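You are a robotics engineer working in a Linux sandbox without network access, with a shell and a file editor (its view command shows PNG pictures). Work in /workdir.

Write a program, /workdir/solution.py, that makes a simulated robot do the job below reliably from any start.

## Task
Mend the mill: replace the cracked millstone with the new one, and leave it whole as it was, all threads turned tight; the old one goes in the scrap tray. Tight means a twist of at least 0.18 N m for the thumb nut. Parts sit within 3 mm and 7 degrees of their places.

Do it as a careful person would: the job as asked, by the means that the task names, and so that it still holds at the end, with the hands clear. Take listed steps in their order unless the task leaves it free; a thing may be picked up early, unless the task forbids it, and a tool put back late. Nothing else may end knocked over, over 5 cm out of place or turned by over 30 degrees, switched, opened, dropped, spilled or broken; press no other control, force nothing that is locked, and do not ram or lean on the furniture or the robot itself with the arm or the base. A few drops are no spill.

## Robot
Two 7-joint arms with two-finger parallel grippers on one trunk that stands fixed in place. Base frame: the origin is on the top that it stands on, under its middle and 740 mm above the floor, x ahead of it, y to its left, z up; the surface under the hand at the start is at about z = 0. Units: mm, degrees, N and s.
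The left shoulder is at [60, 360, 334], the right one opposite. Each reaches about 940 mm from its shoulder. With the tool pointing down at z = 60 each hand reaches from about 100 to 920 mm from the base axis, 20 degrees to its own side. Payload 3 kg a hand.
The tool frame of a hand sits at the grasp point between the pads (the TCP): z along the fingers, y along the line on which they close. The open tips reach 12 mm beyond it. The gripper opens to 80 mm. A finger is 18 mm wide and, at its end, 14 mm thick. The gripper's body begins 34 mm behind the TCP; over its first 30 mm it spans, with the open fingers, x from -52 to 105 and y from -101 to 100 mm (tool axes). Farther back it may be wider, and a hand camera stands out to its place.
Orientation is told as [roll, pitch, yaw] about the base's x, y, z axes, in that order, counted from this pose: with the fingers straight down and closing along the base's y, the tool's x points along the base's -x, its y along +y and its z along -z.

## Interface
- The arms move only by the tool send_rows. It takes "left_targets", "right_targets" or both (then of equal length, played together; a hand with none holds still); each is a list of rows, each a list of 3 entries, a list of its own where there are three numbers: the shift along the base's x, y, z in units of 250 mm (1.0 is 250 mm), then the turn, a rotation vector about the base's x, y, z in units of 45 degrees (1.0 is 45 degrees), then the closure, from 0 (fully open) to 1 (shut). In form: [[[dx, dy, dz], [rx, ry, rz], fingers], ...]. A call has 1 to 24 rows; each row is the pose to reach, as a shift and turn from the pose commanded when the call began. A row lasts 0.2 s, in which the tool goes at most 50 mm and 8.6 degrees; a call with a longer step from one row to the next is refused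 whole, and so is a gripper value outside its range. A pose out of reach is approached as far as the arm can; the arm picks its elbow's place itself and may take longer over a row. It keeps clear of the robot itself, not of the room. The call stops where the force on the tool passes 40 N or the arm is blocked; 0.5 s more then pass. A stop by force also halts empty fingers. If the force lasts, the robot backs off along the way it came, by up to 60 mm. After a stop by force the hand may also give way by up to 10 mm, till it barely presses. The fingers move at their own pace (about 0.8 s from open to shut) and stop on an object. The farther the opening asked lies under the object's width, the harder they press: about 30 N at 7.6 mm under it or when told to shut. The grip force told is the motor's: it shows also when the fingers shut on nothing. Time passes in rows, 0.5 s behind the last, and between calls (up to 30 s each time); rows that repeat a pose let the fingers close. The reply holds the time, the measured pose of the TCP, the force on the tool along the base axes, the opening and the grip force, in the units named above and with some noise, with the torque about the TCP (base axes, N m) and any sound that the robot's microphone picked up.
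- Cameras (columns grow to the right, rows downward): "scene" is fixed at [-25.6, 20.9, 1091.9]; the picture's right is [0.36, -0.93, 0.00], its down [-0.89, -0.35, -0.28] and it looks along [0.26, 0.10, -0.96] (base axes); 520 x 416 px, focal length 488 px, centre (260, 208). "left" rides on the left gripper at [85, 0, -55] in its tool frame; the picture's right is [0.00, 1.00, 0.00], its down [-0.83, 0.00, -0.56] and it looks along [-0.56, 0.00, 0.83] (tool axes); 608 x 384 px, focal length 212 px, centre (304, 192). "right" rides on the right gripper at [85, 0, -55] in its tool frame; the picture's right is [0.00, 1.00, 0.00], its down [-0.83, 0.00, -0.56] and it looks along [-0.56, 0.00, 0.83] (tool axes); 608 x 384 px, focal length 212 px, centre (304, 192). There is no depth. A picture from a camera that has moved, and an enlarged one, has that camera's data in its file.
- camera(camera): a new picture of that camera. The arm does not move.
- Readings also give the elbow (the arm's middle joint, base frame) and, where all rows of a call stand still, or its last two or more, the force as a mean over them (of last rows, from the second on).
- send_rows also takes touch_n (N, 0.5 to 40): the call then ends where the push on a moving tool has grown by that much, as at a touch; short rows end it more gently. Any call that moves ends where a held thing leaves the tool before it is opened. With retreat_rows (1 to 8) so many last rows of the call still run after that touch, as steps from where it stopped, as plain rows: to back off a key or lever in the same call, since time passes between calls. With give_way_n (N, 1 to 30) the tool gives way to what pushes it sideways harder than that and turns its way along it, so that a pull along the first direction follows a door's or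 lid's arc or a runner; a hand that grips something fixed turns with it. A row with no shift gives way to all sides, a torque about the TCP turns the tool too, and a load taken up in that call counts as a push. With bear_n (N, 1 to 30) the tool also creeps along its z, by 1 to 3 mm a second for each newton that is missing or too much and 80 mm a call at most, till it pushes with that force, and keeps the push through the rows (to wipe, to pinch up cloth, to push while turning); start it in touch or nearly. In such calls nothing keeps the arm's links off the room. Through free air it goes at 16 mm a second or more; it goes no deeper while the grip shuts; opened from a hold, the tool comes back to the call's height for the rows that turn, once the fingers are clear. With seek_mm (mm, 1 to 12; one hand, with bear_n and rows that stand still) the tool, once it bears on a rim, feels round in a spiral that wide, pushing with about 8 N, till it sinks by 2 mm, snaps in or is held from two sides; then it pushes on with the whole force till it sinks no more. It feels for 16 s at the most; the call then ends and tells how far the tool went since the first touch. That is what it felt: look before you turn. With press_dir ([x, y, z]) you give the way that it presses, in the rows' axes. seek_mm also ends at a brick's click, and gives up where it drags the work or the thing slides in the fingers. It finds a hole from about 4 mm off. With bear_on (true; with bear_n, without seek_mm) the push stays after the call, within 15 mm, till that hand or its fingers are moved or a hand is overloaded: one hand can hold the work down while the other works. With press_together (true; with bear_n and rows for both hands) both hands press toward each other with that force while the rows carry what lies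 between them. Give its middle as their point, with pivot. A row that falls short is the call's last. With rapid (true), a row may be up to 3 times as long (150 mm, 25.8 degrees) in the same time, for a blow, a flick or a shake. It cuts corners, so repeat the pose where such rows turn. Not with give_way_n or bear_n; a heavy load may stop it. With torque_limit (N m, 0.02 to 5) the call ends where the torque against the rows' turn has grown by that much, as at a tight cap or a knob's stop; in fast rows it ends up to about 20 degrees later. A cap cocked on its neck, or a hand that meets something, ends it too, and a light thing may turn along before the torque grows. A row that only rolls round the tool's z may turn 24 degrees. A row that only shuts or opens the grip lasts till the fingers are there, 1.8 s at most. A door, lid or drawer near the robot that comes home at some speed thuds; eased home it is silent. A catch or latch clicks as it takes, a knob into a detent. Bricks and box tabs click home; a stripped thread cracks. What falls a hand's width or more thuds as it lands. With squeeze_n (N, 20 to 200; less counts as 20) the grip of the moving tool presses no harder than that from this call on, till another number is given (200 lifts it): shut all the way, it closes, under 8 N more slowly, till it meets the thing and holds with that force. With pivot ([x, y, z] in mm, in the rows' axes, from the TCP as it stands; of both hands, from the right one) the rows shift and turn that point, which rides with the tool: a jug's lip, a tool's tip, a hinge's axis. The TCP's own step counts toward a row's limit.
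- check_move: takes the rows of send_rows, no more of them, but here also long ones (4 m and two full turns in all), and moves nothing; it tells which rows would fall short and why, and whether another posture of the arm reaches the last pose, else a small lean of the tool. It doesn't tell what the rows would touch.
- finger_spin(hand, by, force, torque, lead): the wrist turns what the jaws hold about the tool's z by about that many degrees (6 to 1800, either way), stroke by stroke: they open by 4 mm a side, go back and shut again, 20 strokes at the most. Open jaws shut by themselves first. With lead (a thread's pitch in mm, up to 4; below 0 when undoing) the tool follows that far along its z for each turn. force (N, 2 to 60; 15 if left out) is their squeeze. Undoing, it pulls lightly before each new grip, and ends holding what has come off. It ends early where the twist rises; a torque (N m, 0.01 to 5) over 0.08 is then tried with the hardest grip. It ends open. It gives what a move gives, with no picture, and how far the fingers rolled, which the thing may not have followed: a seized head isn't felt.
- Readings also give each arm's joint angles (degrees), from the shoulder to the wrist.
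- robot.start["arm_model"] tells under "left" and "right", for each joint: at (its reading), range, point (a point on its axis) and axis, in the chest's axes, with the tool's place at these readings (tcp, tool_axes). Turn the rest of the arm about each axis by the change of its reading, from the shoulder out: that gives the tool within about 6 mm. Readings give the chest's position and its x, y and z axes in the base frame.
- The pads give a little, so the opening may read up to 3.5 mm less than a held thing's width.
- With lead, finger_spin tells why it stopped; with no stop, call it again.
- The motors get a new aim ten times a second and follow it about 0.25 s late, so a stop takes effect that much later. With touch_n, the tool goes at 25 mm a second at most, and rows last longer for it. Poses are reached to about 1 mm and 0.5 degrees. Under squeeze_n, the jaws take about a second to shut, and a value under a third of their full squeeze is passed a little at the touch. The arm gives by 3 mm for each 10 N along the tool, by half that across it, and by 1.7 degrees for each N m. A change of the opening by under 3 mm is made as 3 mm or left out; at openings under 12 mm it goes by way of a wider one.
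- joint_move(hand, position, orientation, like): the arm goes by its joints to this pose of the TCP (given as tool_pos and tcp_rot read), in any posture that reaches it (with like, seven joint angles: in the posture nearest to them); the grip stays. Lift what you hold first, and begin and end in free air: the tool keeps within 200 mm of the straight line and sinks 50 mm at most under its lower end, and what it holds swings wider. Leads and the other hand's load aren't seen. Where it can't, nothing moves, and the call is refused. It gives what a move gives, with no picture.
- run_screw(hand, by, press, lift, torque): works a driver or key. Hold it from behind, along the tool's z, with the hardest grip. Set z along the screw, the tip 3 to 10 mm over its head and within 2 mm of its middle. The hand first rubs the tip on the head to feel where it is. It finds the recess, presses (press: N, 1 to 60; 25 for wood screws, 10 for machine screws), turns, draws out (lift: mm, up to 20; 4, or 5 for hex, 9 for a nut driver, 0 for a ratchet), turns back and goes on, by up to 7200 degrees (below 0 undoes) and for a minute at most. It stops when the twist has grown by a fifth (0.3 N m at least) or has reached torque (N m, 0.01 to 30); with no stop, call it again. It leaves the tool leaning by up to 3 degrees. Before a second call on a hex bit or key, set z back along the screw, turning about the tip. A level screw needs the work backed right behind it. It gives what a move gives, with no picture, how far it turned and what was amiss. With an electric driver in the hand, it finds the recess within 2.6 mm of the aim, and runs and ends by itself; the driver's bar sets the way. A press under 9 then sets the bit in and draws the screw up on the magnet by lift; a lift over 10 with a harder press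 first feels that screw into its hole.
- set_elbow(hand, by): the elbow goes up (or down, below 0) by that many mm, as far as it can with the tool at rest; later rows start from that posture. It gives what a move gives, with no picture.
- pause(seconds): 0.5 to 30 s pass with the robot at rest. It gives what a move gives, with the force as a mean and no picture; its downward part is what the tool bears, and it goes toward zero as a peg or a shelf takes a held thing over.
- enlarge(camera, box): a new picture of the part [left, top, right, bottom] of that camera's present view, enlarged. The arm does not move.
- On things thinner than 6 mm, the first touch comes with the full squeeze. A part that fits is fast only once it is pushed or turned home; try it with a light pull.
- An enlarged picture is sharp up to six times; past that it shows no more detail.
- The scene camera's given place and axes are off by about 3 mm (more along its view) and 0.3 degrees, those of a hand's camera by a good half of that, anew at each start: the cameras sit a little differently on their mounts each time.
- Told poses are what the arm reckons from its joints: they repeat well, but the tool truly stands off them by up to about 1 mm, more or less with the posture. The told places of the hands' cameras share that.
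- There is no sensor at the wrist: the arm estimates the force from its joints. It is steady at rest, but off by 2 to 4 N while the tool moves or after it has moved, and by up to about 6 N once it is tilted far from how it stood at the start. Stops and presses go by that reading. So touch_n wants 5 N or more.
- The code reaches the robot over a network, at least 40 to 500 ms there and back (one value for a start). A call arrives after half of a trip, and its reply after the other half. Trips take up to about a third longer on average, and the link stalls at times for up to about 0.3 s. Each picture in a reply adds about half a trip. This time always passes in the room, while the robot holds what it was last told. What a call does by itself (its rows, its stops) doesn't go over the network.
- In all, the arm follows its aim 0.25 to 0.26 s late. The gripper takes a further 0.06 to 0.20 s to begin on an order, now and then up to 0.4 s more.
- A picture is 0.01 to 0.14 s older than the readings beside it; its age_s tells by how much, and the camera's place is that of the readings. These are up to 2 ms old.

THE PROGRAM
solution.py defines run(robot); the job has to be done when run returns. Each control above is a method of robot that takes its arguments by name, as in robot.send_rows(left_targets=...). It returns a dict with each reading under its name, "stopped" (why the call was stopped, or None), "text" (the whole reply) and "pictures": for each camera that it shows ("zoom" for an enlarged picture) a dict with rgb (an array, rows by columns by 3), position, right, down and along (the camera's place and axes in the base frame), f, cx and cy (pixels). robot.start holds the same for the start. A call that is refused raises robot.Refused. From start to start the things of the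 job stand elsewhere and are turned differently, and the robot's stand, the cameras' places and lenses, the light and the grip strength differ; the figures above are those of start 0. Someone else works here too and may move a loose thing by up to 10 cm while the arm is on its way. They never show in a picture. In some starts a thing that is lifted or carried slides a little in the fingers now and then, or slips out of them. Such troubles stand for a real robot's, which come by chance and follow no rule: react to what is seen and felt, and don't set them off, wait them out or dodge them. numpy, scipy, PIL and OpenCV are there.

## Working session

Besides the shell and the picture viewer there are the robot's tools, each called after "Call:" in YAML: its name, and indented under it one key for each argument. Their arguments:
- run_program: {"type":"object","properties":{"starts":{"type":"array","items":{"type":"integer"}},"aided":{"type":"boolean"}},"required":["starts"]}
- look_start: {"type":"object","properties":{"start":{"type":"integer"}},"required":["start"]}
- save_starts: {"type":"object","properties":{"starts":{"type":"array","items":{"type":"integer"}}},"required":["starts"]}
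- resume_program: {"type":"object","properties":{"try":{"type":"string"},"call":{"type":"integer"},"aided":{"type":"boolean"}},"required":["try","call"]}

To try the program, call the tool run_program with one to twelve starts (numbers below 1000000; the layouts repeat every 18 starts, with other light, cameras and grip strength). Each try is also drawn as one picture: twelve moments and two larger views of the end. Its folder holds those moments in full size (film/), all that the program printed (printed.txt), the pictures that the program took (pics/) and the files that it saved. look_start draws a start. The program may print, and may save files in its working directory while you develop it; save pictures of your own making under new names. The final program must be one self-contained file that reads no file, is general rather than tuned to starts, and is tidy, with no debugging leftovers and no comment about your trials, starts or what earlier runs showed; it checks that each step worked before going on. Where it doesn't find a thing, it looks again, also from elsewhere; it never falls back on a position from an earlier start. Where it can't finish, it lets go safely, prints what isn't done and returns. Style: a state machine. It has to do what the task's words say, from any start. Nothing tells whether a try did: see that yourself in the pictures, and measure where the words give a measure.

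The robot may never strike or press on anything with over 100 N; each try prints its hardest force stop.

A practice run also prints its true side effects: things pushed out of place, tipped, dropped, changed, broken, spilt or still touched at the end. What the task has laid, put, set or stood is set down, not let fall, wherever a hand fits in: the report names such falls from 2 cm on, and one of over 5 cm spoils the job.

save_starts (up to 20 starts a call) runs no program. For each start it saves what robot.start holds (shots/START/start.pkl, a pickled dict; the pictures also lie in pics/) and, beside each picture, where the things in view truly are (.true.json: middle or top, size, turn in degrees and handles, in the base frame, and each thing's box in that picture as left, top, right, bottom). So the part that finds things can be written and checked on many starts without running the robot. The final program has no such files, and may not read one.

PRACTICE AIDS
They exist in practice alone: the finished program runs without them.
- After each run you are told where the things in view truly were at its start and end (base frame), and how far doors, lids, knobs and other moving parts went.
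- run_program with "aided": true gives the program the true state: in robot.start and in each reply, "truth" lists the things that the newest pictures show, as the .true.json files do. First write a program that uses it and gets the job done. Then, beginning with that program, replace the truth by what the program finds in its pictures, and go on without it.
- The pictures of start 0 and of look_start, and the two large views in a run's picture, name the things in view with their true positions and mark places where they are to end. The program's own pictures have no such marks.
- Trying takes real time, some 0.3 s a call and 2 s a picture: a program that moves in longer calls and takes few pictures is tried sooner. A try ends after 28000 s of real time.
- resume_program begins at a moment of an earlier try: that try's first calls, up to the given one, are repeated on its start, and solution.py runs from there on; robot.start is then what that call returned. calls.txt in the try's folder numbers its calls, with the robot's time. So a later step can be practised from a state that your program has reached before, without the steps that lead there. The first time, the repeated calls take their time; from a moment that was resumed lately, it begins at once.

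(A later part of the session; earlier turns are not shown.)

View /workdir/m.png

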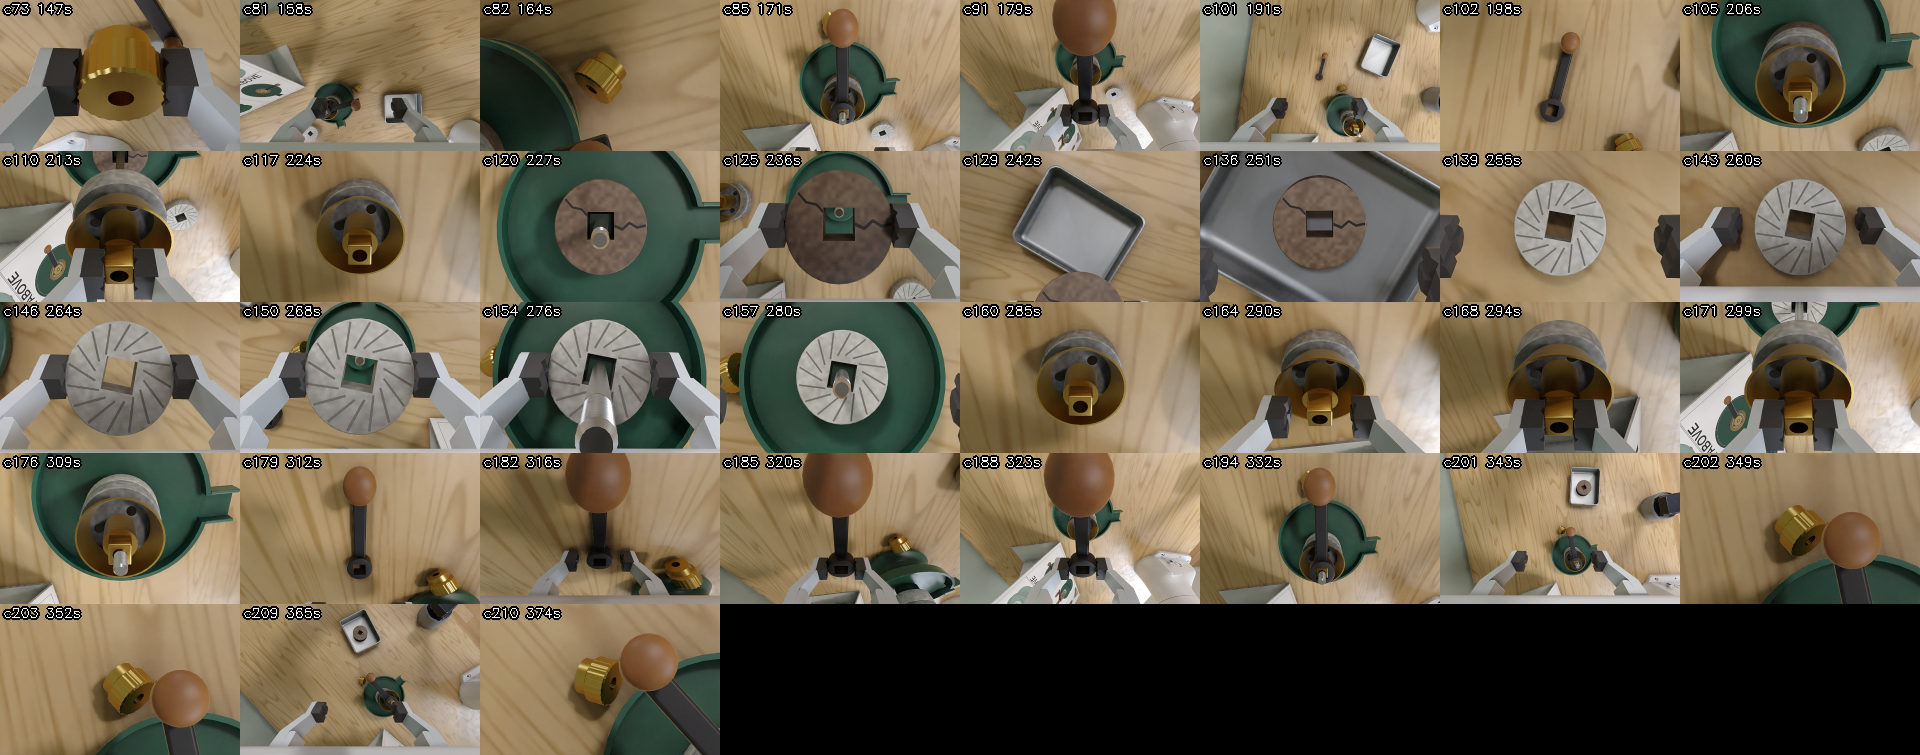

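```bash
cd /workdir && ls runs | tail -15; d=$(ls -d runs/*061*1007* 2>/dev/null || ls -d runs/061*/*1007*); echo $d; sed -n 68,104p $d/calls.txt | cut -c1-260; cat $d/printed.txt
```

```text
059_start210
059_start211
060_start185
061_start1000
061_start1001
061_start1002
061_start1003
061_start1004
061_start1005
061_start1006
061_start1007
061_start1008
061_start1009
061_start1010
061_start1011
runs/061_start1007
68 140.1 s send_rows
69 143.4 s send_rows
70 144.7 s send_rows
71 145.6 s send_rows
72 147.1 s send_rows
73 147.3 s enlarge
74 148.8 s check_move
75 151.5 s send_rows
76 153.0 s send_rows
77 153.2 s check_move
78 154.5 s send_rows
79 154.9 s check_move
80 157.6 s send_rows
81 157.8 s camera
82 163.5 s enlarge
83 167.4 s check_move
84 170.9 s send_rows
85 171.1 s enlarge
86 172.4 s send_rows
87 174.5 s send_rows
88 175.8 s send_rows
89 177.7 s send_rows
90 178.6 s send_rows
91 178.8 s enlarge
92 180.1 s check_move
93 182.6 s send_rows
94 183.5 s send_rows
95 184.6 s send_rows
96 186.0 s send_rows
97 186.3 s check_move
98 187.6 s send_rows
99 187.9 s check_move
100 191.1 s send_rows
101 191.3 s camera
102 198.1 s enlarge
103 203.1 s check_move
104 205.6 s send_rows
Not done: the thumb nut is not on the mill; the nut is not tight.  Last trouble: the fingers cannot get at the thumb nut.
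```

```bash
cd /workdir && cat src/40_job.py
```

```text
# ---------------------------------------------------------------- The job

class Job:
    """The state machine: each state does one step, checks it and returns the next state.

    clear_left_arm -> survey -> study_mill -> decide, which goes by where the parts are seen to be:
        search                                               for a thing that is lost
        approach -> [unscrew] -> lift -> set_aside or scrap  for a part that has to come off
        approach -> lift -> fit -> [screw_on]                for the part that goes on next
        slide, push_in                                       for a stone that no grip reaches
        inspect                                              when the mill is whole
    A state that fails raises Trouble, which leads by recover back to decide.
    """

    LOOKOUTS = [(340, 60, 430, 0, -5), (370, 60, 430, 0, 34), (330, -200, 430, -20, 15), (330, 220, 430, 30, 15)]
    MOST_STEPS, MOST_TROUBLES, MOST_NUDGES, MOST_FAILURES = 250, 15, 8, 4

    def __init__(self, robot):
        self.robot = robot
        self.arm, self.idle_arm = Arm(robot, 'right'), Arm(robot, 'left')
        self.room = Room([self.arm, self.idle_arm])
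        self.matcher = Matcher(self.room)
        self.eye = Eye(robot, self.arm, self.matcher)
        self.views = []
        self.part = self.grip = None        # the part at hand, and the grip that is planned on it
        self.fitting = False                # whether that grip serves on the spindle
        self.way_out = []                   # poses that lead from the work back into free air
        self.spins = {}                     # the grips that the parts came off with
        self.lost = {}                      # things to search for, with their last known poses
        self.planned = []                   # the hand's poses for the step under way, if there is one
        self.failed = defaultdict(list)     # for each part, those of the steps that went wrong
        self.trouble = None                 # what went wrong last
        self.awkward = []                   # places from which a part could not be taken for fitting
        self.tries = self.nudges = 0        # approaches since the last good one; stones moved without a grip
        self.studied = self.jammed = self.tight = self.done = False

    def run(self):
        state, troubles = self.clear_left_arm, 0
        for _ in range(self.MOST_STEPS):
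            try:
                state = state()
            except Exception as trouble:    # whatever the cause, the hand must not be left at the work
                self.trouble, state, troubles = trouble, self.recover, troubles + 1
            if state is None or troubles > self.MOST_TROUBLES:
                break
        self.finish()

    # Moving about

    def try_travel(self, options, skip=(), least=2):
        """Go to the first pose of the best option that the arm can follow to its end; None if there is none."""
        arm, room = self.arm, self.room
        self.mind_elbow()
        failures = [self.failures_like(option.poses) for option in options]
        options = [option._replace(cost=option.cost + 50 * count) for option, count in zip(options, failures)
                   if count < self.MOST_FAILURES]
        for option in room.rank(arm, options, skip, least)[:20]:
            for way in room.routes(arm, option.poses[0]):
                if arm.can_follow(way + list(option.poses[1:])):
                    self.planned, self.way_out = [option.poses], []
                    arm.go(*way, step=30 if arm.held else 45)
                    self.mind_elbow()
                    return option
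        return None

    def travel(self, options, skip=()):
        option = self.try_travel(options, skip)
        if option is None:
            raise Trouble('there is no clear way to the next step')
        return option

    def mind_elbow(self):
        if self.room.before_wall(self.arm.elbow) < 240:
            self.arm.raise_elbow()

    def failures_like(self, poses):
        """How many steps went wrong that began or ended about as these poses do."""
        def alike(one, other):
            return length((one - other)[:3]) < 20 and abs(wrap(one[3] - other[3])) < 25

        return sum(alike(poses[0], failed[0]) or alike(poses[-1], failed[-1]) for failed in self.failed[self.part])

    def viewpoints(self, poses, costs):
        self.arm.opening = 80
        return [Option(cost, [pose], hand_spheres(80), None) for pose, cost in zip(poses, costs)]

    def back_out(self, **options):
        self.arm.go(*self.way_out, **options)
        self.way_out = []

    def withdraw(self):
        """Leave the work by the way that was planned or, where the arm cannot follow that, by the freest way up."""
        arm, spheres = self.arm, hand_spheres(self.arm.width)
        way, self.way_out, self.planned = [pose for pose in self.way_out if pose[2] > arm.aim[2] - 3], [], []
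        ends = shifted(arm.aim, *grid((0, -35, 35), (0, -35, 35), [50 * (arm.aim[2] < 380)]).T)
        slants = sorted(ends[1:], key=lambda end: -self.room.clearance(between(arm.aim, [end], 10, 1), spheres).min())
        for way in [way or ends[:1]] + [[end] for end in slants]:
            if arm.can_follow(way):
                arm.move(*way, step=20)
                break

    def over_spindle(self, pose, grip):
        return at(pose, max(200, SPINDLE_TOP + 18 + grip.up), *pose[3:])

    # Finding things

    def clear_left_arm(self):
        """Look from the left, then swing that arm round its base, where it leaves the table to the right one."""
        arm = self.idle_arm
        arm.go(at((330, 520), 520))
        self.views = [Eye(self.robot, arm, self.matcher).picture()]
        folded, lowered = [-30, 0, 125, 0, 95, 0], [5, 0, 120, 0, 62, 0]
        for azimuth, radius, height, like in ((75, 340, 540, folded), (135, 340, 540, folded), (135, 480, 370, lowered)):
            position = shifted(at(arm.shoulder, height, azimuth), radius)[:3].tolist()
            arm.read(self.robot.joint_move(hand=arm.hand, position=position, orientation=[0, 0, azimuth],
                                           like=[-azimuth, *like]))
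        return self.survey

    def survey(self):
        """Find the mill, the table and what stands on it, from as many lookouts as that takes."""
        room, matcher, views = self.room, self.matcher, self.views
        for count, lookout in enumerate(self.LOOKOUTS):
            self.arm.go(np.append(lookout, 0.))
            views.append(self.eye.picture())
            for name in (MILL, LEAFLET) if count else ():
                if name not in room.poses:
                    groups = itertools.chain(*matcher.ways_to_lie(name, matcher.spots(name, views)))
                    found = matcher.sweep(name, views, groups, 8)
                    if not found or found[0].score < Eye.SURE - 0.03 * (count - 1):
                        break
                    room.poses[name] = found[0].pose
                    if name == MILL:
                        room.poses[MILL][3] += matcher.spin(MILL, views, found[0].pose, 2)
                        room.poses.update({part: room.seat(part) for part in (OLD, RUNNER, NUT)})
                        room.table = matcher.table(views).pose
            if LEAFLET in room.poses:
                break
        if MILL not in room.poses:
            return None
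        for name in (TRAY, NEW):
            self.note(name, self.eye.hunt(name, views), room.poses[MILL])
        return self.study_mill

    def note(self, name, found, otherwise):
        if found.score < Eye.SURE:
            self.lost[name] = otherwise
        else:
            self.room.poses[name] = found.pose

    def study_mill(self):
        """Measure the mill closely from three sides: before the work, and whenever it may have been pushed."""
        room, views, turns = self.room, [], np.arange(-60, 61, 15)
        mill = room.poses[MILL]
        for turn, tilt in ((-80, 0), (30, 35), (100, 0)):
            self.travel(self.viewpoints(at(mill, 215, self.arm.azimuth(mill) + turn + turns, tilt), np.abs(turns)))
            views.append(self.eye.zoom(MILL, mill))
        if self.part is None:
            room.poses[CRANK] = self.matcher.sweep(CRANK, views, [room.seat(CRANK, np.arange(0, 360, 3))], 3)[0].pose
        else:
            room.move_mill(self.matcher.pushed_mill(views))
        pose, self.eye.mount = self.matcher.calibrate(views)
        room.move_mill(pose)
        if self.part is None:
            crank = self.matcher.settle(CRANK, views, room.poses.pop(CRANK))
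            if crank.score < Eye.SURE:
                raise Trouble('the crank is not seen on the mill')
            room.crank_turn = heading(crank.pose) - heading(pose)
            room.poses.update({part: room.seat(part) for part in (RUNNER, CRANK)})
        elif room.stack():
            self.look_at(room.stack()[-1])
        self.studied = True
        return self.decide

    def look_at(self, name):
        """Bring a thing's pose up to date from where the hand is; False where it has gone from there."""
        room = self.room
        before = room.poses.pop(name)
        pose = self.eye.find(name, before)
        if pose is None:
            self.lost[name] = before
            self.failed[self.part] += self.planned
            return False
        room.poses[name] = pose
        if name in room.stack() and room.seated(name):
            seat, risen = room.seat(name), pose[2] - PARTS[name].seat
            room.poses[name] = shifted(seat, up=min(risen, THREAD) * (name == NUT and risen > 3.2))
        return True

    def search(self):
        """Look for a lost thing from above its last place, then all over the table."""
        room, arm = self.room, self.arm
        name, last = next(iter(self.lost.items()))
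        places, best, stands = place(grid((0, -380, 380), (-230, 230), [0]), room.table), Found(last, 0), []
        for target in [last, room.poses[MILL]] + sorted(places, key=lambda point: apart(point, last)):
            nearer, height, turn, tilt = grid(range(-240, 241, 120), (250, 330, 400), range(-90, 151, 30), (34, 15)).T
            spots = shifted(at(target, yaw=arm.azimuth(target)), -nearer)
            poses = shifted(at(spots, height, spots[:, 3] + turn, tilt), 40 - height * np.tan(np.radians(34 - tilt)))
            costs = np.abs(nearer) / 4 + height / 8 - tilt + 60 * sum(apart(spots, stand) < 80 for stand in stands)
            roomy = apart(poses, arm.shoulder) > 370
            if self.try_travel(self.viewpoints(poses[roomy], costs[roomy])):
                view = self.eye.picture()
                stands.append(view.position)
                pose, score = self.eye.hunt(name, [view])
                if score > Eye.SURE:
                    best = best_of([best, Found(pose, score + 0.03 - apart(pose, last) / 8e3)])
            if best.score > Eye.PLAIN:
                break
        if not best.score:
            self.trouble = f'the {name} is nowhere to be seen'
            return None
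        room.poses[name] = best.pose
        del self.lost[name]
        return self.decide

    # Choosing the next step

    def decide(self):
        room = self.room
        stack, built = room.stack(), room.built()
        if not self.studied:
            return self.study_mill
        if self.lost:
            return self.search
        fallen = room.strays() + room.piled() + [name for name in ORDER if room.in_tray(name)]
        if fallen:
            self.part = fallen[0]
        elif len(stack) > built:
            self.part = stack[-1]
        elif not room.scrapped():
            self.part = OLD
            if room.in_tray(OLD) and self.nudges < self.MOST_NUDGES:
                return self.push_in
        elif built < len(ORDER) or not self.tight:
            self.part = ORDER[min(built, len(ORDER) - 1)]
        else:
            return self.inspect
        return self.approach

    def is_next(self, name):
        """Whether the mill is ready for this part."""
        room = self.room
        below = [other for other in room.stack() if other != name]
        return name in ORDER and below == ORDER[:ORDER.index(name)] and room.built() >= len(below) and not room.strays()

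    def after_taking(self):
        if self.fitting and self.part == OLD and TRAY in self.room.poses:
            return self.scrap
        return self.fit if self.fitting and self.is_next(self.part) else self.set_aside

    # Taking hold

    def grips_at(self, name, yaws, holds, tilts):
        """Grips that can right a part: (cost, grip, pose of the hand)."""
        pose = self.room.poses[name]
        for yaw, hold, tilt in itertools.product(yaws, holds, tilts):
            work = hand_on(place([(hold.x, 0, hold.z)], pose)[0], yaw, tilt)
            grip = Grip.of(work, pose, hold.width)
            cost = abs(tilt) / 5 + 2 * abs(grip.least_lean) + (name == CRANK) * (hold.x / 3 or abs(wrap(grip.spin, 180)))
            yield cost + 40 * (abs(wrap(grip.spin - self.spins.get(name, grip.spin))) > 5), grip, work

    def fitting_grips(self, name):
        """Those that serve on the spindle."""
        pose = self.room.poses[name]
        if not upright(pose) and not self.room.threaded(pose):
            return []
        spins = {CRANK: 180 + np.arange(-30, 31, 15), RUNNER: range(0, 360, 90)}
        yaws = heading(pose) - spins[name] if name in spins else range(0, 360, 10)
        return self.grips_at(name, yaws, PARTS[name].holds[:1], [STONE_TILT * (name in (OLD, NEW))])

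    def loose_grips(self, name):
        """Those that serve to set a part down better than it lies; an overturned crank is rolled on its side first."""
        pose = self.room.poses[name]
        yaws = range(0, 360, 10) if abs(wrap(pose[4], 180)) < 7 else pose[3] + np.array([0, 180])
        if name == CRANK and abs(wrap(pose[4])) > 150:
            yaws = heading(pose) + np.array([-150, -30, 30, 150])
        return self.grips_at(name, yaws, PARTS[name].holds[name == RUNNER:], range(-25, 51, 15))

    def pinches(self, name):
        """Holds from any side that the jaws fit, in the same form."""
        pose = self.room.poses[name]
        bulk, holds = place(SHAPES[name].bulk, pose), place([(hold.x, 0, hold.z) for hold in PARTS[name].holds], pose)
        points = np.linspace(holds[0], holds[-1], 2 * len(holds) - 1)
        angles_and_offsets = grid(range(0, 360, 15), (-30, 0, 20, 40), (0, -6), (0, 5))
        for point, (yaw, tilt, ahead, up) in itertools.product(points, angles_and_offsets):
            work = shifted(hand_on(point, yaw, tilt), ahead * np.sign(tilt), up=up)
            x, y, z = local(bulk, work).T
            across = y[(np.abs(x) < 10) & (np.abs(z) < 13)]
            if len(across) and np.ptp(across) < 68:
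                work, width = shifted(work, aside=(across.min() + across.max()) / 2), np.ptp(across) + 2
                yield abs(tilt) / 5 + 2 * (width - ahead + up), Pinch(work, pose, width), work
< truncated lines 291-393 >
...least][:8]
        options = []
        for (cost, end), off, yaw, tilt in itertools.product(ends, (0, 16), range(0, 360, 20), (0, 25)):
            press = shifted(at(pose, 29 + tilt / 12, bearing(pose - room.poses[MILL]), tilt), off, turn=yaw)
            poses = [shifted(press, up=65), press, press + end - pose]
            options.append(Option(cost + off + tilt, poses, hand_spheres(0), None))
        arm.opening = 80
        option = self.try_travel(options, [name])
        if option is None:
            self.nudges = self.MOST_NUDGES
            return self.approach
        hover, press, end = option.poses
        if self.look_at(name) and apart(room.poses[name], pose) < 5:
            arm.jaws(0)
            self.way_out = [hover]
            arm.go(shifted(press, up=14))
            if not arm.feel(shifted(press, up=-6)) or abs(arm.pose[2] - press[2]) > 2.3:
                raise Trouble(f'the fingertips did not come to rest on the {name}')
            self.way_out = []
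            arm.move(arm.aim + end - press, step=10, bear_n=10, press_dir=[0, 0, -1])
            room.poses[name] = room.poses[name] + at(arm.pose - press)
            arm.go(shifted(arm.aim, up=65))
            arm.jaws(80)
            self.look_at(name)
        return self.decide

    def push_in(self):
        """Push the old stone, which leans on the tray's rim, down into the tray with the shut fingertips."""
        arm, room, options = self.arm, self.room, []
        self.nudges += 1
        pose, middle = room.poses[OLD], SHAPES[OLD].centre(room.poses[OLD])
        way = bearing(room.poses[TRAY][:3] - middle)
        way += wrap(pose[3] - way, 180) * (not upright(pose))
        for turn in range(0, 360, 30):
            start, end = (shifted(at(middle, 47, way), ahead, turn=turn) for ahead in (-52, 10))
            options.append(Option(abs(wrap(turn, 180)) / 3, [shifted(start, up=65), start, end], hand_spheres(0), None))
        arm.opening = 0
        _, start, end = self.travel(options, [OLD]).poses
        if not arm.feel(start):
            arm.feel(end)
        arm.go(shifted(arm.aim, up=90))
        arm.jaws(80)
        self.look_at(OLD)
        self.look_at(TRAY)
        return self.decide

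    # Setting down

    def spot_costs(self, name, spots):
        """How ill each pose on the table suits the part."""
        room, arm = self.room, self.arm
        hull = place(SHAPES[name].hull[::3], spots)
        free = np.minimum(room.distance(hull, [name]), room.inside(hull) - 60).min(1)
        costs = 0.1 * (apart(spots, room.poses[MILL]) + apart(spots, arm.aim))
        costs += 1.2 * np.maximum(0, 70 - free) + 1e3 * (free < 20)
        costs += (0.4 if name in (OLD, NEW) else 0.15) * np.abs(apart(spots, arm.shoulder) - 480)
        costs += 60 * sum(apart(spots, other) < 70 for other in self.awkward)
        if name in (OLD, NEW):
            places, index = np.unique(spots[:, :2], axis=0, return_inverse=True)
            hands = at(places[:, None], LOWEST + 1, arm.azimuth(places)[:, None] + np.arange(-100, 171, 30), STONE_TILT)
            costs += 10 * np.maximum(0, 25 - room.ease_of_taking(arm, name, hands))[index]
        if name != NEW and NEW in room.poses and NEW not in room.stack():
            costs += np.maximum(0, 220 - apart(spots, room.poses[NEW]))
        return costs + 1e3 * (apart(spots, room.poses.get(TRAY, room.poses[MILL])) < 90)

    def standing(self, spot, yaw, lean, floor=0):
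        """The pose of the hand in which its load, leaning so, touches a floor at a spot."""
        grip = self.arm.grip
        work = grip.hand_pose(SHAPES[self.part].resting(at(spot, 0, yaw, lean, grip.spin), floor))
        return shifted(work, up=max(0, floor + LOWEST - 1 - work[2]))

    def set_down(self, work, floor):
        """Lower the load until it stands or the hand may go no lower, let go, draw back and see where it lies."""
        arm, name = self.arm, self.part
        short = place(SHAPES[name].hull, arm.grip.part_pose(work))[:, 2].min() - floor
        arm.go(shifted(work, up=18), step=25)
        if arm.feel(shifted(work, up=-3 if short > 5 else -10)) and arm.pose[2] > work[2] + 12:
            raise Trouble(f'the {name} met something on its way down')
        pose = arm.grip.part_pose(arm.pose)
        self.room.poses[name] = at(pose, floor, heading(pose)) if abs(pose[4]) < 40 else pose
        arm.release()
        self.back_out()
        self.look_at(name)
        return self.decide

    def set_aside(self):
        """Put the part on a free spot; one that will not stand up yet goes where the next grip can right it."""
        arm, room, name = self.arm, self.room, self.part
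        mill, grip = room.poses[MILL], arm.grip
        radius, angle, turn = grid((*range(140, 330, 30), 370, 430, 500), range(0, 360, 12), range(-60, 151, 30)).T
        spots = at(shifted(at(mill, yaw=angle), radius), 0, arm.azimuth(mill) + turn, 0, grip.spin)
        spots = spots[(np.abs(apart(spots, arm.shoulder) - 520) < 260) & (room.inside(spots[:, :3]) > 80)]
        costs = self.spot_costs(name, spots)
        best = np.argsort(costs)[:600]
        spots, costs, lean = spots[best], costs[best], wrap(grip.least_lean)
        if abs(lean) > 25:
            hold = PARTS[name].holds[-1]
            points = place([(hold.x, 0, hold.z)], shifted(spots, lean=90 * np.sign(lean)))
            hands = at(points, LOWEST + 3, spots[:, 3:4] + (0, 180), (50, -25) if lean > 0 else (-25, 50))
            costs += 10 * np.maximum(0, 20 - room.ease_of_taking(arm, name, hands))
        spheres = np.vstack([hand_spheres(grip.opening), load_spheres(name, grip)])
        works = [self.standing(spot, spot[3], lean) for spot in spots]
        options = [Option(cost, [shifted(work, up=65), work], spheres, grip) for cost, work in zip(costs, works)]
        hover, work = self.travel(options).poses
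        self.way_out = [hover]
        return self.set_down(work, 0)

    def scrap(self):
        """Lay the old stone in the tray.  It is held aslant, and leant to clear the rim; its low edge then touches first."""
        arm, room = self.arm, self.room
        tray, grip, options = room.poses[TRAY], arm.grip, []
        spheres = hand_spheres(72)
        for yaw, lean, off, short in itertools.product(range(0, 360, 15), (-15, -25, -7, 0),
                                                       ((0, 0), (22, 0), (-22, 0), (0, 12), (0, -12)), (0, 10)):
            work = shifted(self.standing(shifted(tray, *off), tray[3] + yaw, lean, TRAY_FLOOR), up=short)
            cost = abs(lean + 15) + 0.5 * np.hypot(*off) + 10 * short
            options.append(Option(cost, [shifted(work, 70, up=110), shifted(work, up=60), work], spheres, grip))
        option = self.travel(options)
        if not self.look_at(TRAY) or apart(*(place(SHAPES[TRAY].hull, pose) for pose in (tray, room.poses[TRAY]))).max() > 9:
            return self.after_taking
        _, hover, work = option.poses + at(room.poses[TRAY] - tray)
        arm.go(hover, step=30)
        self.way_out = [shifted(work, up=80)]
        return self.set_down(work, TRAY_FLOOR)

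    def fit(self):
        """Thread the part on the spindle and lower it to its seat, feeling for the way in where it catches."""
        arm, room, name = self.arm, self.room, self.part
        options = []
        for turn in range(0, 360, PARTS[name].period):
            work = arm.grip.hand_pose(room.seat(name, turn))
            options.append(Option(60 * (name == RUNNER and turn > 0), [self.over_spindle(work, arm.grip), work],
                                  hand_spheres(arm.width + 14), arm.grip))
        hover, work = self.travel(options, room.stack() + [SPINDLE]).poses
        seat = at(room.seat(name), PARTS[name].seat + THREAD * (name == NUT), work[3] + arm.grip.spin)
        self.check_grip()
        if not self.fitting:
            return self.set_aside
        self.way_out = [hover]
        work = arm.grip.hand_pose(seat)
        arm.go(shifted(work, up=SPINDLE_TOP - seat[2] + 12), step=20)
        for _ in range(4):
            touched = arm.feel(shifted(work, up=-8))
            if arm.pose[2] > work[2] + 2:
                self.check_grip()
                work = arm.grip.hand_pose(seat)
            if touched and arm.pose[2] < work[2] + 3.5:
                break
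            arm.send([arm.aim] * 2, bear_n=8, seek_mm=4, press_dir=[0, 0, -1])
        else:
            self.studied = False
            raise Trouble(f'the {name} does not go home')
        room.poses[name] = seat
        if name == NUT:
            arm.held = arm.grip = None
            return self.screw_on
        arm.release()
        self.back_out(step=20)
        self.look_at(name)
        return self.decide

    # The thread

    def on_nut(self, yaw, risen=None):
        """The pose of the hand on the nut, when that has risen so far from its seat."""
        room = self.room
        height = room.poses[NUT][2] if risen is None else PARTS[NUT].seat + np.clip(risen, 0, THREAD)
        return at(room.poses[MILL], height + PARTS[NUT].holds[0].z + 4, yaw)

    def stroke_range(self):
        """The widest range of yaws that the hand can sweep on the nut."""
        arm, room = self.arm, self.room
        yaws = arm.azimuth(room.poses[MILL]) + 45 + np.arange(-140, 141, 10.)
        clear = room.clearance(self.on_nut(yaws), hand_spheres(44), room.stack() + [SPINDLE]) > 6
        spans = [(a, b) for a in range(0, len(yaws), 2) for b in range(a + 6, len(yaws), 2) if clear[a:b + 1].all()]
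        reaches = functools.cache(lambda end: arm.can_follow([self.on_nut(yaws[end])]))
        for a, b in sorted(spans, key=lambda span: span[0] - span[1]):
            if reaches(a) and reaches(b):
                return yaws[a], yaws[b]
        raise Trouble('the hand has no room to turn the nut')

    def grasp_nut(self):
        if self.arm.opening:
            self.arm.jaws(0)
        if abs(self.arm.width - PARTS[NUT].holds[0].width) > 3.5:
            raise Trouble('the jaws did not shut on the nut')

    def stroke(self, start, end, **options):
        """Go back to one yaw with the jaws open, shut them, and turn the nut to the other."""
        arm, room, back = self.arm, self.room, self.on_nut(start)
        self.way_out = [shifted(self.on_nut(end), up=50)]
        if not arm.near(back):
            arm.jaws(41)
            arm.go(self.on_nut(arm.aim[3]), back, turn=23)
        self.grasp_nut()
        arm.move(shifted(back, up=PITCH * (end - start) / 360 - 0.8 * (end < start), turn=end - start), turn=23, **options)
        room.poses[NUT][2] = PARTS[NUT].seat + np.clip(self.risen() + PITCH * (arm.pose[3] - start) / 360, 0, THREAD)

    def risen(self):
        return self.room.poses[NUT][2] - PARTS[NUT].seat

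    def unscrew(self):
        """Turn the nut up its thread; one that has been off before may lie loose, and is pulled at before each stroke."""
        low, high = self.stroke_range()
        for _ in range(int(360 * (THREAD / PITCH + 5) / (high - low))):
            if (self.risen() > THREAD - 0.3 or NUT in self.room.handled) and self.comes_off():
                return self.lift
            self.stroke(low, high)
        raise Trouble('the nut does not come off')

    def comes_off(self):
        """Pull lightly on the nut: on its thread it holds the hand back."""
        arm = self.arm
        self.grasp_nut()
        aim, before = arm.aim, arm.pose[2]
        arm.move(shifted(aim, up=3), step=1)
        if arm.pose[2] - before > 2:
            return True
        arm.move(aim)
        return False

    def screw_on(self):
        """Run the nut down by long strokes, and let the wrist's own strokes tighten it."""
        arm = self.arm
        low, high = self.stroke_range()
        start, stops = np.clip(arm.aim[3], low + 20, high), 0
        while self.risen() > PITCH * ((start - low) / 360 + 0.2) and stops < 3:
            self.stroke(start, low, torque_limit=TWIST)
            start, stops = high, stops + bool(arm.stopped)
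        arm.jaws(41)
        yaw = np.clip(arm.azimuth(arm.aim) + 100, low, high)
        self.way_out = [shifted(self.on_nut(yaw), up=60)]
        arm.go(self.on_nut(yaw), turn=23)
        felt = 0
        for _ in range(8):
            arm.read(self.robot.finger_spin(hand=arm.hand, by=360, torque=TWIST, lead=PITCH, force=30))
            felt += 'torque' in arm.stopped
            if felt == 2:
                break
        self.tight = felt == 2
        arm.jaws(50)
        arm.go(shifted(arm.aim, up=60))
        self.way_out = []
        if not self.tight:
            raise Trouble('the nut does not get tight')
        return self.inspect

    # Ending

    def inspect(self):
        """See that the nut is down on the crank, and the old stone in the tray."""
        room, turns = self.room, np.arange(0, 360, 15)
        mill = room.poses[MILL]
        self.travel(self.viewpoints(at(mill, 215, self.arm.aim[3] + turns), np.abs(wrap(turns))))
        if not self.look_at(NUT) or room.built() < len(ORDER):
            return self.decide
        if self.risen():
            self.tight, self.jammed = False, True
            raise Trouble('the nut is not down on the crank')
        self.travel(self.viewpoints(at(room.poses[TRAY], *grid((260, 330, 400), turns, (34, 15)).T), itertools.repeat(0)))
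        self.done = self.look_at(TRAY) and self.look_at(OLD) and room.scrapped()
        return None if self.done else self.decide

    def recover(self):
        """Get the hand out into free air; a part that is still held is set aside, one that has slipped is sought."""
        arm = self.arm
        if arm.held and not arm.holds():
            self.lost[arm.held] = arm.grip.part_pose(arm.pose)
        else:
            self.failed[self.part] += self.planned * (self.MOST_FAILURES if 'blocked' in arm.stopped else 1)
        if not arm.holds():
            arm.release()
        self.withdraw()
        if MILL not in self.room.poses:
            return self.survey if self.views else self.clear_left_arm
        self.fitting = False
        return self.after_taking if arm.held else self.decide

    def finish(self):
        """Put down what is held, lift the hand clear, and tell what is not done."""
        arm, room = self.arm, self.room
        for step in (self.recover, self.set_aside, self.recover):
            try:
                if not self.done and (arm.held or step == self.recover):
                    step()
            except (Trouble, self.robot.Refused):
                pass
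        if not self.done:
            built = room.built() if MILL in room.poses else 0
            left = [f'the {name} is not on the mill' for name in ORDER[built:]]
            left += ['the nut is not tight'] * (not self.tight)
            left += ['the cracked millstone is not in the tray'] * (not room.scrapped())
            print(f"Not done: {'; '.join(left) or 'the last check'}.  Last trouble: {self.trouble}.")


def run(robot):
    Job(robot).run()
```

```bash
cd /workdir && cat src/20_room.py
```

```text
# ---------------------------------------------------------------- What stands where

# poses: from a pose in free air to the pose of the work; spheres: the hand and its load.
Option = namedtuple('Option', 'cost poses spheres grip')


class Room:
    """The poses of the things, and how much room a hand has among them."""

    ARM_BASE = Shape(40, drum(DULL, 88, 0, 400))
    POLE = Shape(40, drum(BLACK, 62, 0, 70, x=-10), drum(BLACK, 45, 0, 1100, x=-10))

    def __init__(self, arms):
        self.fixtures = [(self.ARM_BASE, at(arm.shoulder)) for arm in arms] + [(self.POLE, np.zeros(6))]
        self.table, self.poses = None, {}
        self.crank_turn = 0.
        self.handled = set()    # the parts that may have fallen over

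    def inside(self, points):
        """How far the points lie within the table's outline, beyond which there may be a wall."""
        if self.table is None:
            return np.full(points.shape[:-1], 1e3)
        return np.min(TABLE_HALF - np.abs(local(points, self.table)[..., :2]), -1)

    def before_wall(self, points):
        """How far the points lie from the table's far edge, where the wall stands."""
        return TABLE_HALF[1] + np.sign(local(np.zeros(3), self.table)[1]) * local(points, self.table)[..., 1]

    def seat(self, name, turn=0.):
        """The pose of a part on the mill, with crank and runner turned as they were found there."""
        mill = self.poses[MILL]
        return at(mill, PARTS[name].seat, heading(mill) + self.crank_turn * (name in (CRANK, RUNNER)) + turn)

    def threaded(self, pose):
        return MILL in self.poses and apart(pose, self.poses[MILL]) < 12 and 55 < pose[2] < SPINDLE_TOP and abs(pose[4]) < 45

    def stack(self):
        """The parts that the spindle runs through, from the bottom up."""
        names = [name for name, pose in self.poses.items() if name in PARTS and self.threaded(pose)]
        return sorted(names, key=lambda name: self.poses[name][2])

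    def seated(self, name):
        pose, seat = self.poses[name], self.seat(name)
        askew = name in (CRANK, RUNNER) and abs(wrap(heading(pose) - heading(seat), PARTS[name].period)) > 5
        return apart(pose, seat) < 4 and -5 < pose[2] - seat[2] < 5 + THREAD * (name == NUT) and upright(pose) and not askew

    def built(self):
        """How many parts of the mended mill are in their places."""
        in_place = [name == wanted and self.seated(name) for name, wanted in zip(self.stack(), ORDER)]
        return [*in_place, False].index(False)

    def strays(self):
        """The parts that lie on the mill without being threaded on it."""
        return [name for name, pose in self.poses.items() if name in PARTS and name not in self.stack()
                and apart(pose, self.poses[MILL]) < 110 and SHAPES[name].centre(pose)[2] > 45]

    def in_tray(self, name, bounds=(66, 51, 45)):
        """Whether a part's middle lies within bounds from the middle of the tray's underside: in it, or on its rim."""
        if name not in self.poses or TRAY not in self.poses:
            return False
        return np.all(np.abs(local(SHAPES[name].centre(self.poses[name]), self.poses[TRAY])) < bounds)

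    def piled(self):
        """The loose parts that lie on another one, or against a lower one."""
        loose = [(name, pose) for name, pose in self.poses.items()
                 if name in PARTS and not self.threaded(pose) and not self.in_tray(name)]
        return [name for (name, pose), (other, below) in itertools.permutations(loose, 2)
                if SHAPES[name].centre(pose)[2] > SHAPES[other].centre(below)[2]
                and SHAPES[other].distance(local(place(SHAPES[name].bulk, pose), below)).min() < 3]

    def scrapped(self):
        return self.in_tray(OLD, (50, 35, 17))

    def move_mill(self, pose):
        for name in self.stack():
            self.poses[name] = self.poses[name] + at(pose - self.poses[MILL])
        self.poses[MILL] = pose

    def distance(self, points, skip=(), reach=90):
        """From each point to the nearest thing; exact where that is within reach."""
        things = [(PAN if name == MILL and SPINDLE in skip else SHAPES[name], pose)
                  for name, pose in self.poses.items() if name not in skip]
        nearest = np.full(points.shape[:-1], 1e3)
        for shape, pose in things + self.fixtures * (ROBOT not in skip):
            gap = length(points - shape.centre(pose)) - shape.radius
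            close = gap < reach
            if close.any():
                gap[close] = shape.distance(local(points[close], pose))
            nearest = np.minimum(nearest, gap)
        return nearest

    def possible(self, name, pose):
        """Whether a part at this pose would rest on something, and not be sunk in it."""
        bulk, hull = place(SHAPES[name].bulk[::5], pose), place(SHAPES[name].hull, pose)
        borne = self.threaded(pose) or min(hull[:, 2].min(), self.distance(hull, [name], 10).min()) < 6
        return borne and self.before_wall(hull).min() > -30 and np.mean(self.distance(bulk, [name, SPINDLE], 0) < -2) < 0.04

    def relief(self, skip=()):
        """A function that tells how high the low things reach at any points of the table."""
        heights, cell = np.zeros((600, 600)), 4

        def index(points):
            return tuple(np.moveaxis(np.clip(points[..., :2] / cell + 300.5, 0, 599).astype(int), -1, 0))

        for name, pose in self.poses.items():
            if name not in (LEAFLET, *skip):
                points = place(SHAPES[name].bulk, pose)
                np.maximum.at(heights, index(points), points[:, 2])
        return lambda points: heights[index(points)]

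    def clearance(self, poses, spheres, skip=()):
        """For each pose, the gap between the spheres and all else; fingers and load may near the table and pass its edge."""
        points, radii = place(spheres[:, :3], poses), spheres[:, 3]
        body = (spheres[:, 2] > 30) & (radii > 0)
        to_edge, to_table = self.inside(points) + np.where(body, 8, 25), np.where(body, points[..., 2], 1e3)
        return (np.min([self.distance(points, skip), to_edge, to_table], 0) - radii).min(-1)

    def link_room(self, posture):
        """The mm that housing and elbow have to spare; the elbow may swing out, the more so with the wrist folded."""
        to_wall = self.before_wall(posture.elbow) - 180 - 3 * np.clip(20 - posture.joints[:, 5], 0, 25)
        return np.array([self.distance(posture.housing, [ROBOT]) - FOREARM, to_wall / 2])

    def ease(self, arm, poses, skip=()):
        """For each pose, the least of what the joints and the links have to spare."""
        posture = arm.postures(poses)
        free = np.minimum(self.distance(posture.forearm, skip), self.inside(posture.forearm) + 10) - FOREARM
        return np.min([posture.spare, *free, *self.link_room(posture)], 0)

    def ease_of_taking(self, arm, name, hands):
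        """For each row of poses of the open hand, the clearance and ease of the best one."""
        hands = hands - at((0, 0), yaw=360 * np.round((hands[..., 3] - arm.azimuth(hands) - 45) / 360))
        ease = self.ease(arm, hands.reshape(-1, 6), [name]).reshape(hands.shape[:2])
        return np.minimum(self.clearance(hands, hand_spheres(80), [name]), ease).max(1)

    def rank(self, arm, options, skip=(), least=2):
        """The options that are clear and within the arm's reach, the best first."""
        clear = []
        for option in options:
            first = arm.unwound(option.poses[0])
            if first is not None:
                poses = np.array(option.poses) + first - option.poses[0]
                free = self.clearance(between(poses[0], poses, 25, 15), option.spheres, skip).min()
                if free > least:
                    cost = option.cost + 3 * max(0, 22 - free) + 0.05 * abs(first[3] - arm.aim[3])
                    clear.append(option._replace(cost=cost, poses=poses))
        clear = sorted(clear, key=lambda option: option.cost)[:300]
        if not clear:
            return []
        ease = self.ease(arm, np.array([option.poses[k] for option in clear for k in (0, -1)]), skip).reshape(-1, 2).min(1)
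        costs = [option.cost for option in clear] + 2.5 * np.maximum(0, 25 - ease) + 10 * np.maximum(0, 7 - ease)
        return [clear[k]._replace(cost=costs[k]) for k in np.argsort(costs) if ease[k] > max(0, least - 2)]

    def routes(self, arm, goal):
        """Clear ways from where the hand is to the goal: the lowest straight one, then some detours."""
        spheres = hand_spheres(max(arm.opening, arm.width))
        if arm.held:
            spheres = np.vstack([spheres, load_spheres(arm.held, arm.grip)])
        start = arm.aim
        needed = min(22, self.clearance(np.array([start, goal]), spheres).min() - 2)
        roomy = [self.poses[MILL]] if MILL in self.poses else []
        for via in [None] + roomy + [shifted(at(arm.shoulder, yaw=50 * arm.side), 420)]:
            for height in sorted((0, start[2], goal[2], 100, 130, 160, 200, 240, 290, 340, 400)):
                way = [at(pose, max(pose[2], height), *pose[3:]) for pose in (start, goal)] + [goal]
                if via is not None:
                    way.insert(1, at(via, *(way[0] + way[1])[2:] / 2))
                poses = between(start, way, 15, 6)
                if self.clearance(poses, spheres).min() >= needed:
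                    spare = self.link_room(arm.postures(np.vstack([start, poses[::3]])))
                    if np.all(spare >= np.minimum(0, spare[:, :1] - 5)):
                        yield way
                        break
```

```bash
cd /workdir && sed -n 286,398p src/40_job.py
```

```text
            x, y, z = local(bulk, work).T
            across = y[(np.abs(x) < 10) & (np.abs(z) < 13)]
            if len(across) and np.ptp(across) < 68:
                work, width = shifted(work, aside=(across.min() + across.max()) / 2), np.ptp(across) + 2
                yield abs(tilt) / 5 + 2 * (width - ahead + up), Pinch(work, pose, width), work

    def ways_to_take(self, name, grips):
        """Options for the grips: from above or, on the table, from the side, as to a stone under the mill's pan."""
        room, options, stray = self.room, [], name in self.room.strays()
        past_spindle = at(shifted(at((0, 0), yaw=bearing(room.poses[name] - room.poses[MILL])), 10), 50)
        for cost, grip, work in grips:
            hand = hand_spheres(grip.opening)
            if np.any(SHAPES[name].distance(local(place(hand[:, :3], work), room.poses[name])) < hand[:, 3]):
                continue
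            if name in room.stack():
                options.append(Option(cost, [self.over_spindle(work, grip), work], hand, grip))
                continue
            for out in (0,) if stray else (0, 60):
                poses = [shifted(work, out, up=65) + stray * past_spindle, shifted(work, out, up=6), work]
                free = room.clearance(between(work, poses[::-1], 8, 8), load_spheres(name, grip), [name])
                closer = min(6.5, free[0]) - free.min()
                if closer <= (0.5 if name in (OLD, NEW) and not stray else 3) and free[-3:].min() >= 6:
                    options.append(Option(cost + out / 6 + 10 * max(0, closer - 0.5), poses, hand, grip))
        return options

    def approach(self):
        """Bring the open jaws round the part, looking at it on the way."""
        arm, room, name = self.arm, self.room, self.part
        self.tries += 1
        self.failed[name] += self.planned * (self.tries > 2)
        threaded, pose = name in room.stack(), room.poses[name]
        skip = room.stack() + [SPINDLE] if threaded else [name]
        kinds = [self.fitting_grips] + [self.loose_grips, self.pinches] * (not threaded)
        ways = functools.cache(lambda grips: self.ways_to_take(name, grips(name)))
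        for least, grips in itertools.product((7, 2, -1), kinds):
            if least < 7 and name in (OLD, NEW) and upright(pose) and pose[2] < 2 and self.nudges < self.MOST_NUDGES:
                return self.slide
            arm.opening = min((way.grip.opening for way in ways(grips)), default=80)
            option = self.try_travel(ways(grips), skip, least)
            if option:
                break
        else:
            if name in room.strays() and room.stack():
                self.part = room.stack()[-1]
                return self.approach
            self.lost[name] = room.poses.pop(name)
            raise Trouble(f'the fingers cannot get at the {name}')
        self.fitting = grips == self.fitting_grips
        was_seated = threaded and room.seated(name)
        if not self.look_at(name) or threaded != (name in room.stack()) or threaded and was_seated < room.seated(name):
            return self.decide
        changes = [(wrap(work - option.poses[-1]), grip) for _, grip, work in grips(name)]
        change, self.grip = min(changes, key=lambda pair: length(pair[0]), default=(np.full(6, 99), None))
        if length(change) > 7:
            return self.decide
        *way_in, work = option.poses + change
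        self.way_out = [shifted(work, up=6)] + way_in[::-1]
        arm.opening = self.grip.opening
        arm.go(shifted(way_in[-1], up=20) if len(way_in) > 1 else shifted(work, up=25))
        if arm.feel(*way_in[1:], work, force=10):
            raise Trouble(f'the fingers did not get down to the {name}')
        if not threaded and self.tries < 5:
            found = self.eye.check(name, room.poses[name])
            if found.score < Eye.PLAUSIBLE or found.score > Eye.SURE and not agree(name, found.pose, room.poses[name], 45):
                self.back_out()
                return self.decide
        self.tries = 0
        if name == NUT and threaded:
            return self.screw_on if self.is_next(NUT) and not self.jammed else self.unscrew
        return self.lift

    def lift(self):
        arm, room, name, grip = self.arm, self.room, self.part, self.grip
        room.handled.add(name)
        self.studied &= name not in room.strays()
        arm.jaws(0)
        if isinstance(grip, Pinch) and arm.width > 5:
            grip = grip._replace(width=arm.width)
        if not -3.5 < arm.width - grip.width < 2.5:
            raise Trouble(f'the jaws did not shut on the {name}')
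        if name in (CRANK, RUNNER) and name in room.stack() and room.seated(name):
            self.spins[name] = grip.spin
        arm.held, arm.grip = name, grip
        self.awkward += [room.poses.pop(name)] * (not self.fitting)
        self.tight = self.jammed = False
        self.back_out(step=12)
        if isinstance(grip, Grip):
            self.check_grip()
        self.fitting = self.fitting and abs(arm.grip.tilt - STONE_TILT * (name in (OLD, NEW))) < 9
        return self.after_taking

    def check_grip(self):
        """See how the part sits in the fingers; one that has slid far is not fitted from this grip."""
        grip = self.eye.check_grip()
        if grip is None or length(np.subtract(grip[:3], self.grip[:3])) > 5:
            self.fitting = False
        self.arm.grip = grip or self.arm.grip

    def slide(self):
        """Draw a stone that no grip can reach into the open, with the shut fingertips on its top."""
        arm, room, name = self.arm, self.room, self.part
        self.nudges += 1
        pose = room.poses[name]
        ends = pose + at(shifted(at((0, 0), yaw=np.arange(0, 360, 10)[:, None]), np.array([50, 90, 130])).reshape(-1, 6))
        rim = np.pad(SHAPES[name].hull, ((0, 0), (0, 1)))
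        least, costs = min(5, room.clearance(pose, rim, [name]) - 0.5), self.spot_costs(name, ends)
        ends = [(costs[k], ends[k]) for k in np.argsort(costs)
                if room.clearance(between(pose, [ends[k]], 10, 1), rim, [name]).min() >= least][:8]
        options = []
        for (cost, end), off, yaw, tilt in itertools.product(ends, (0, 16), range(0, 360, 20), (0, 25)):
            press = shifted(at(pose, 29 + tilt / 12, bearing(pose - room.poses[MILL]), tilt), off, turn=yaw)
            poses = [shifted(press, up=65), press, press + end - pose]
            options.append(Option(cost + off + tilt, poses, hand_spheres(0), None))
```

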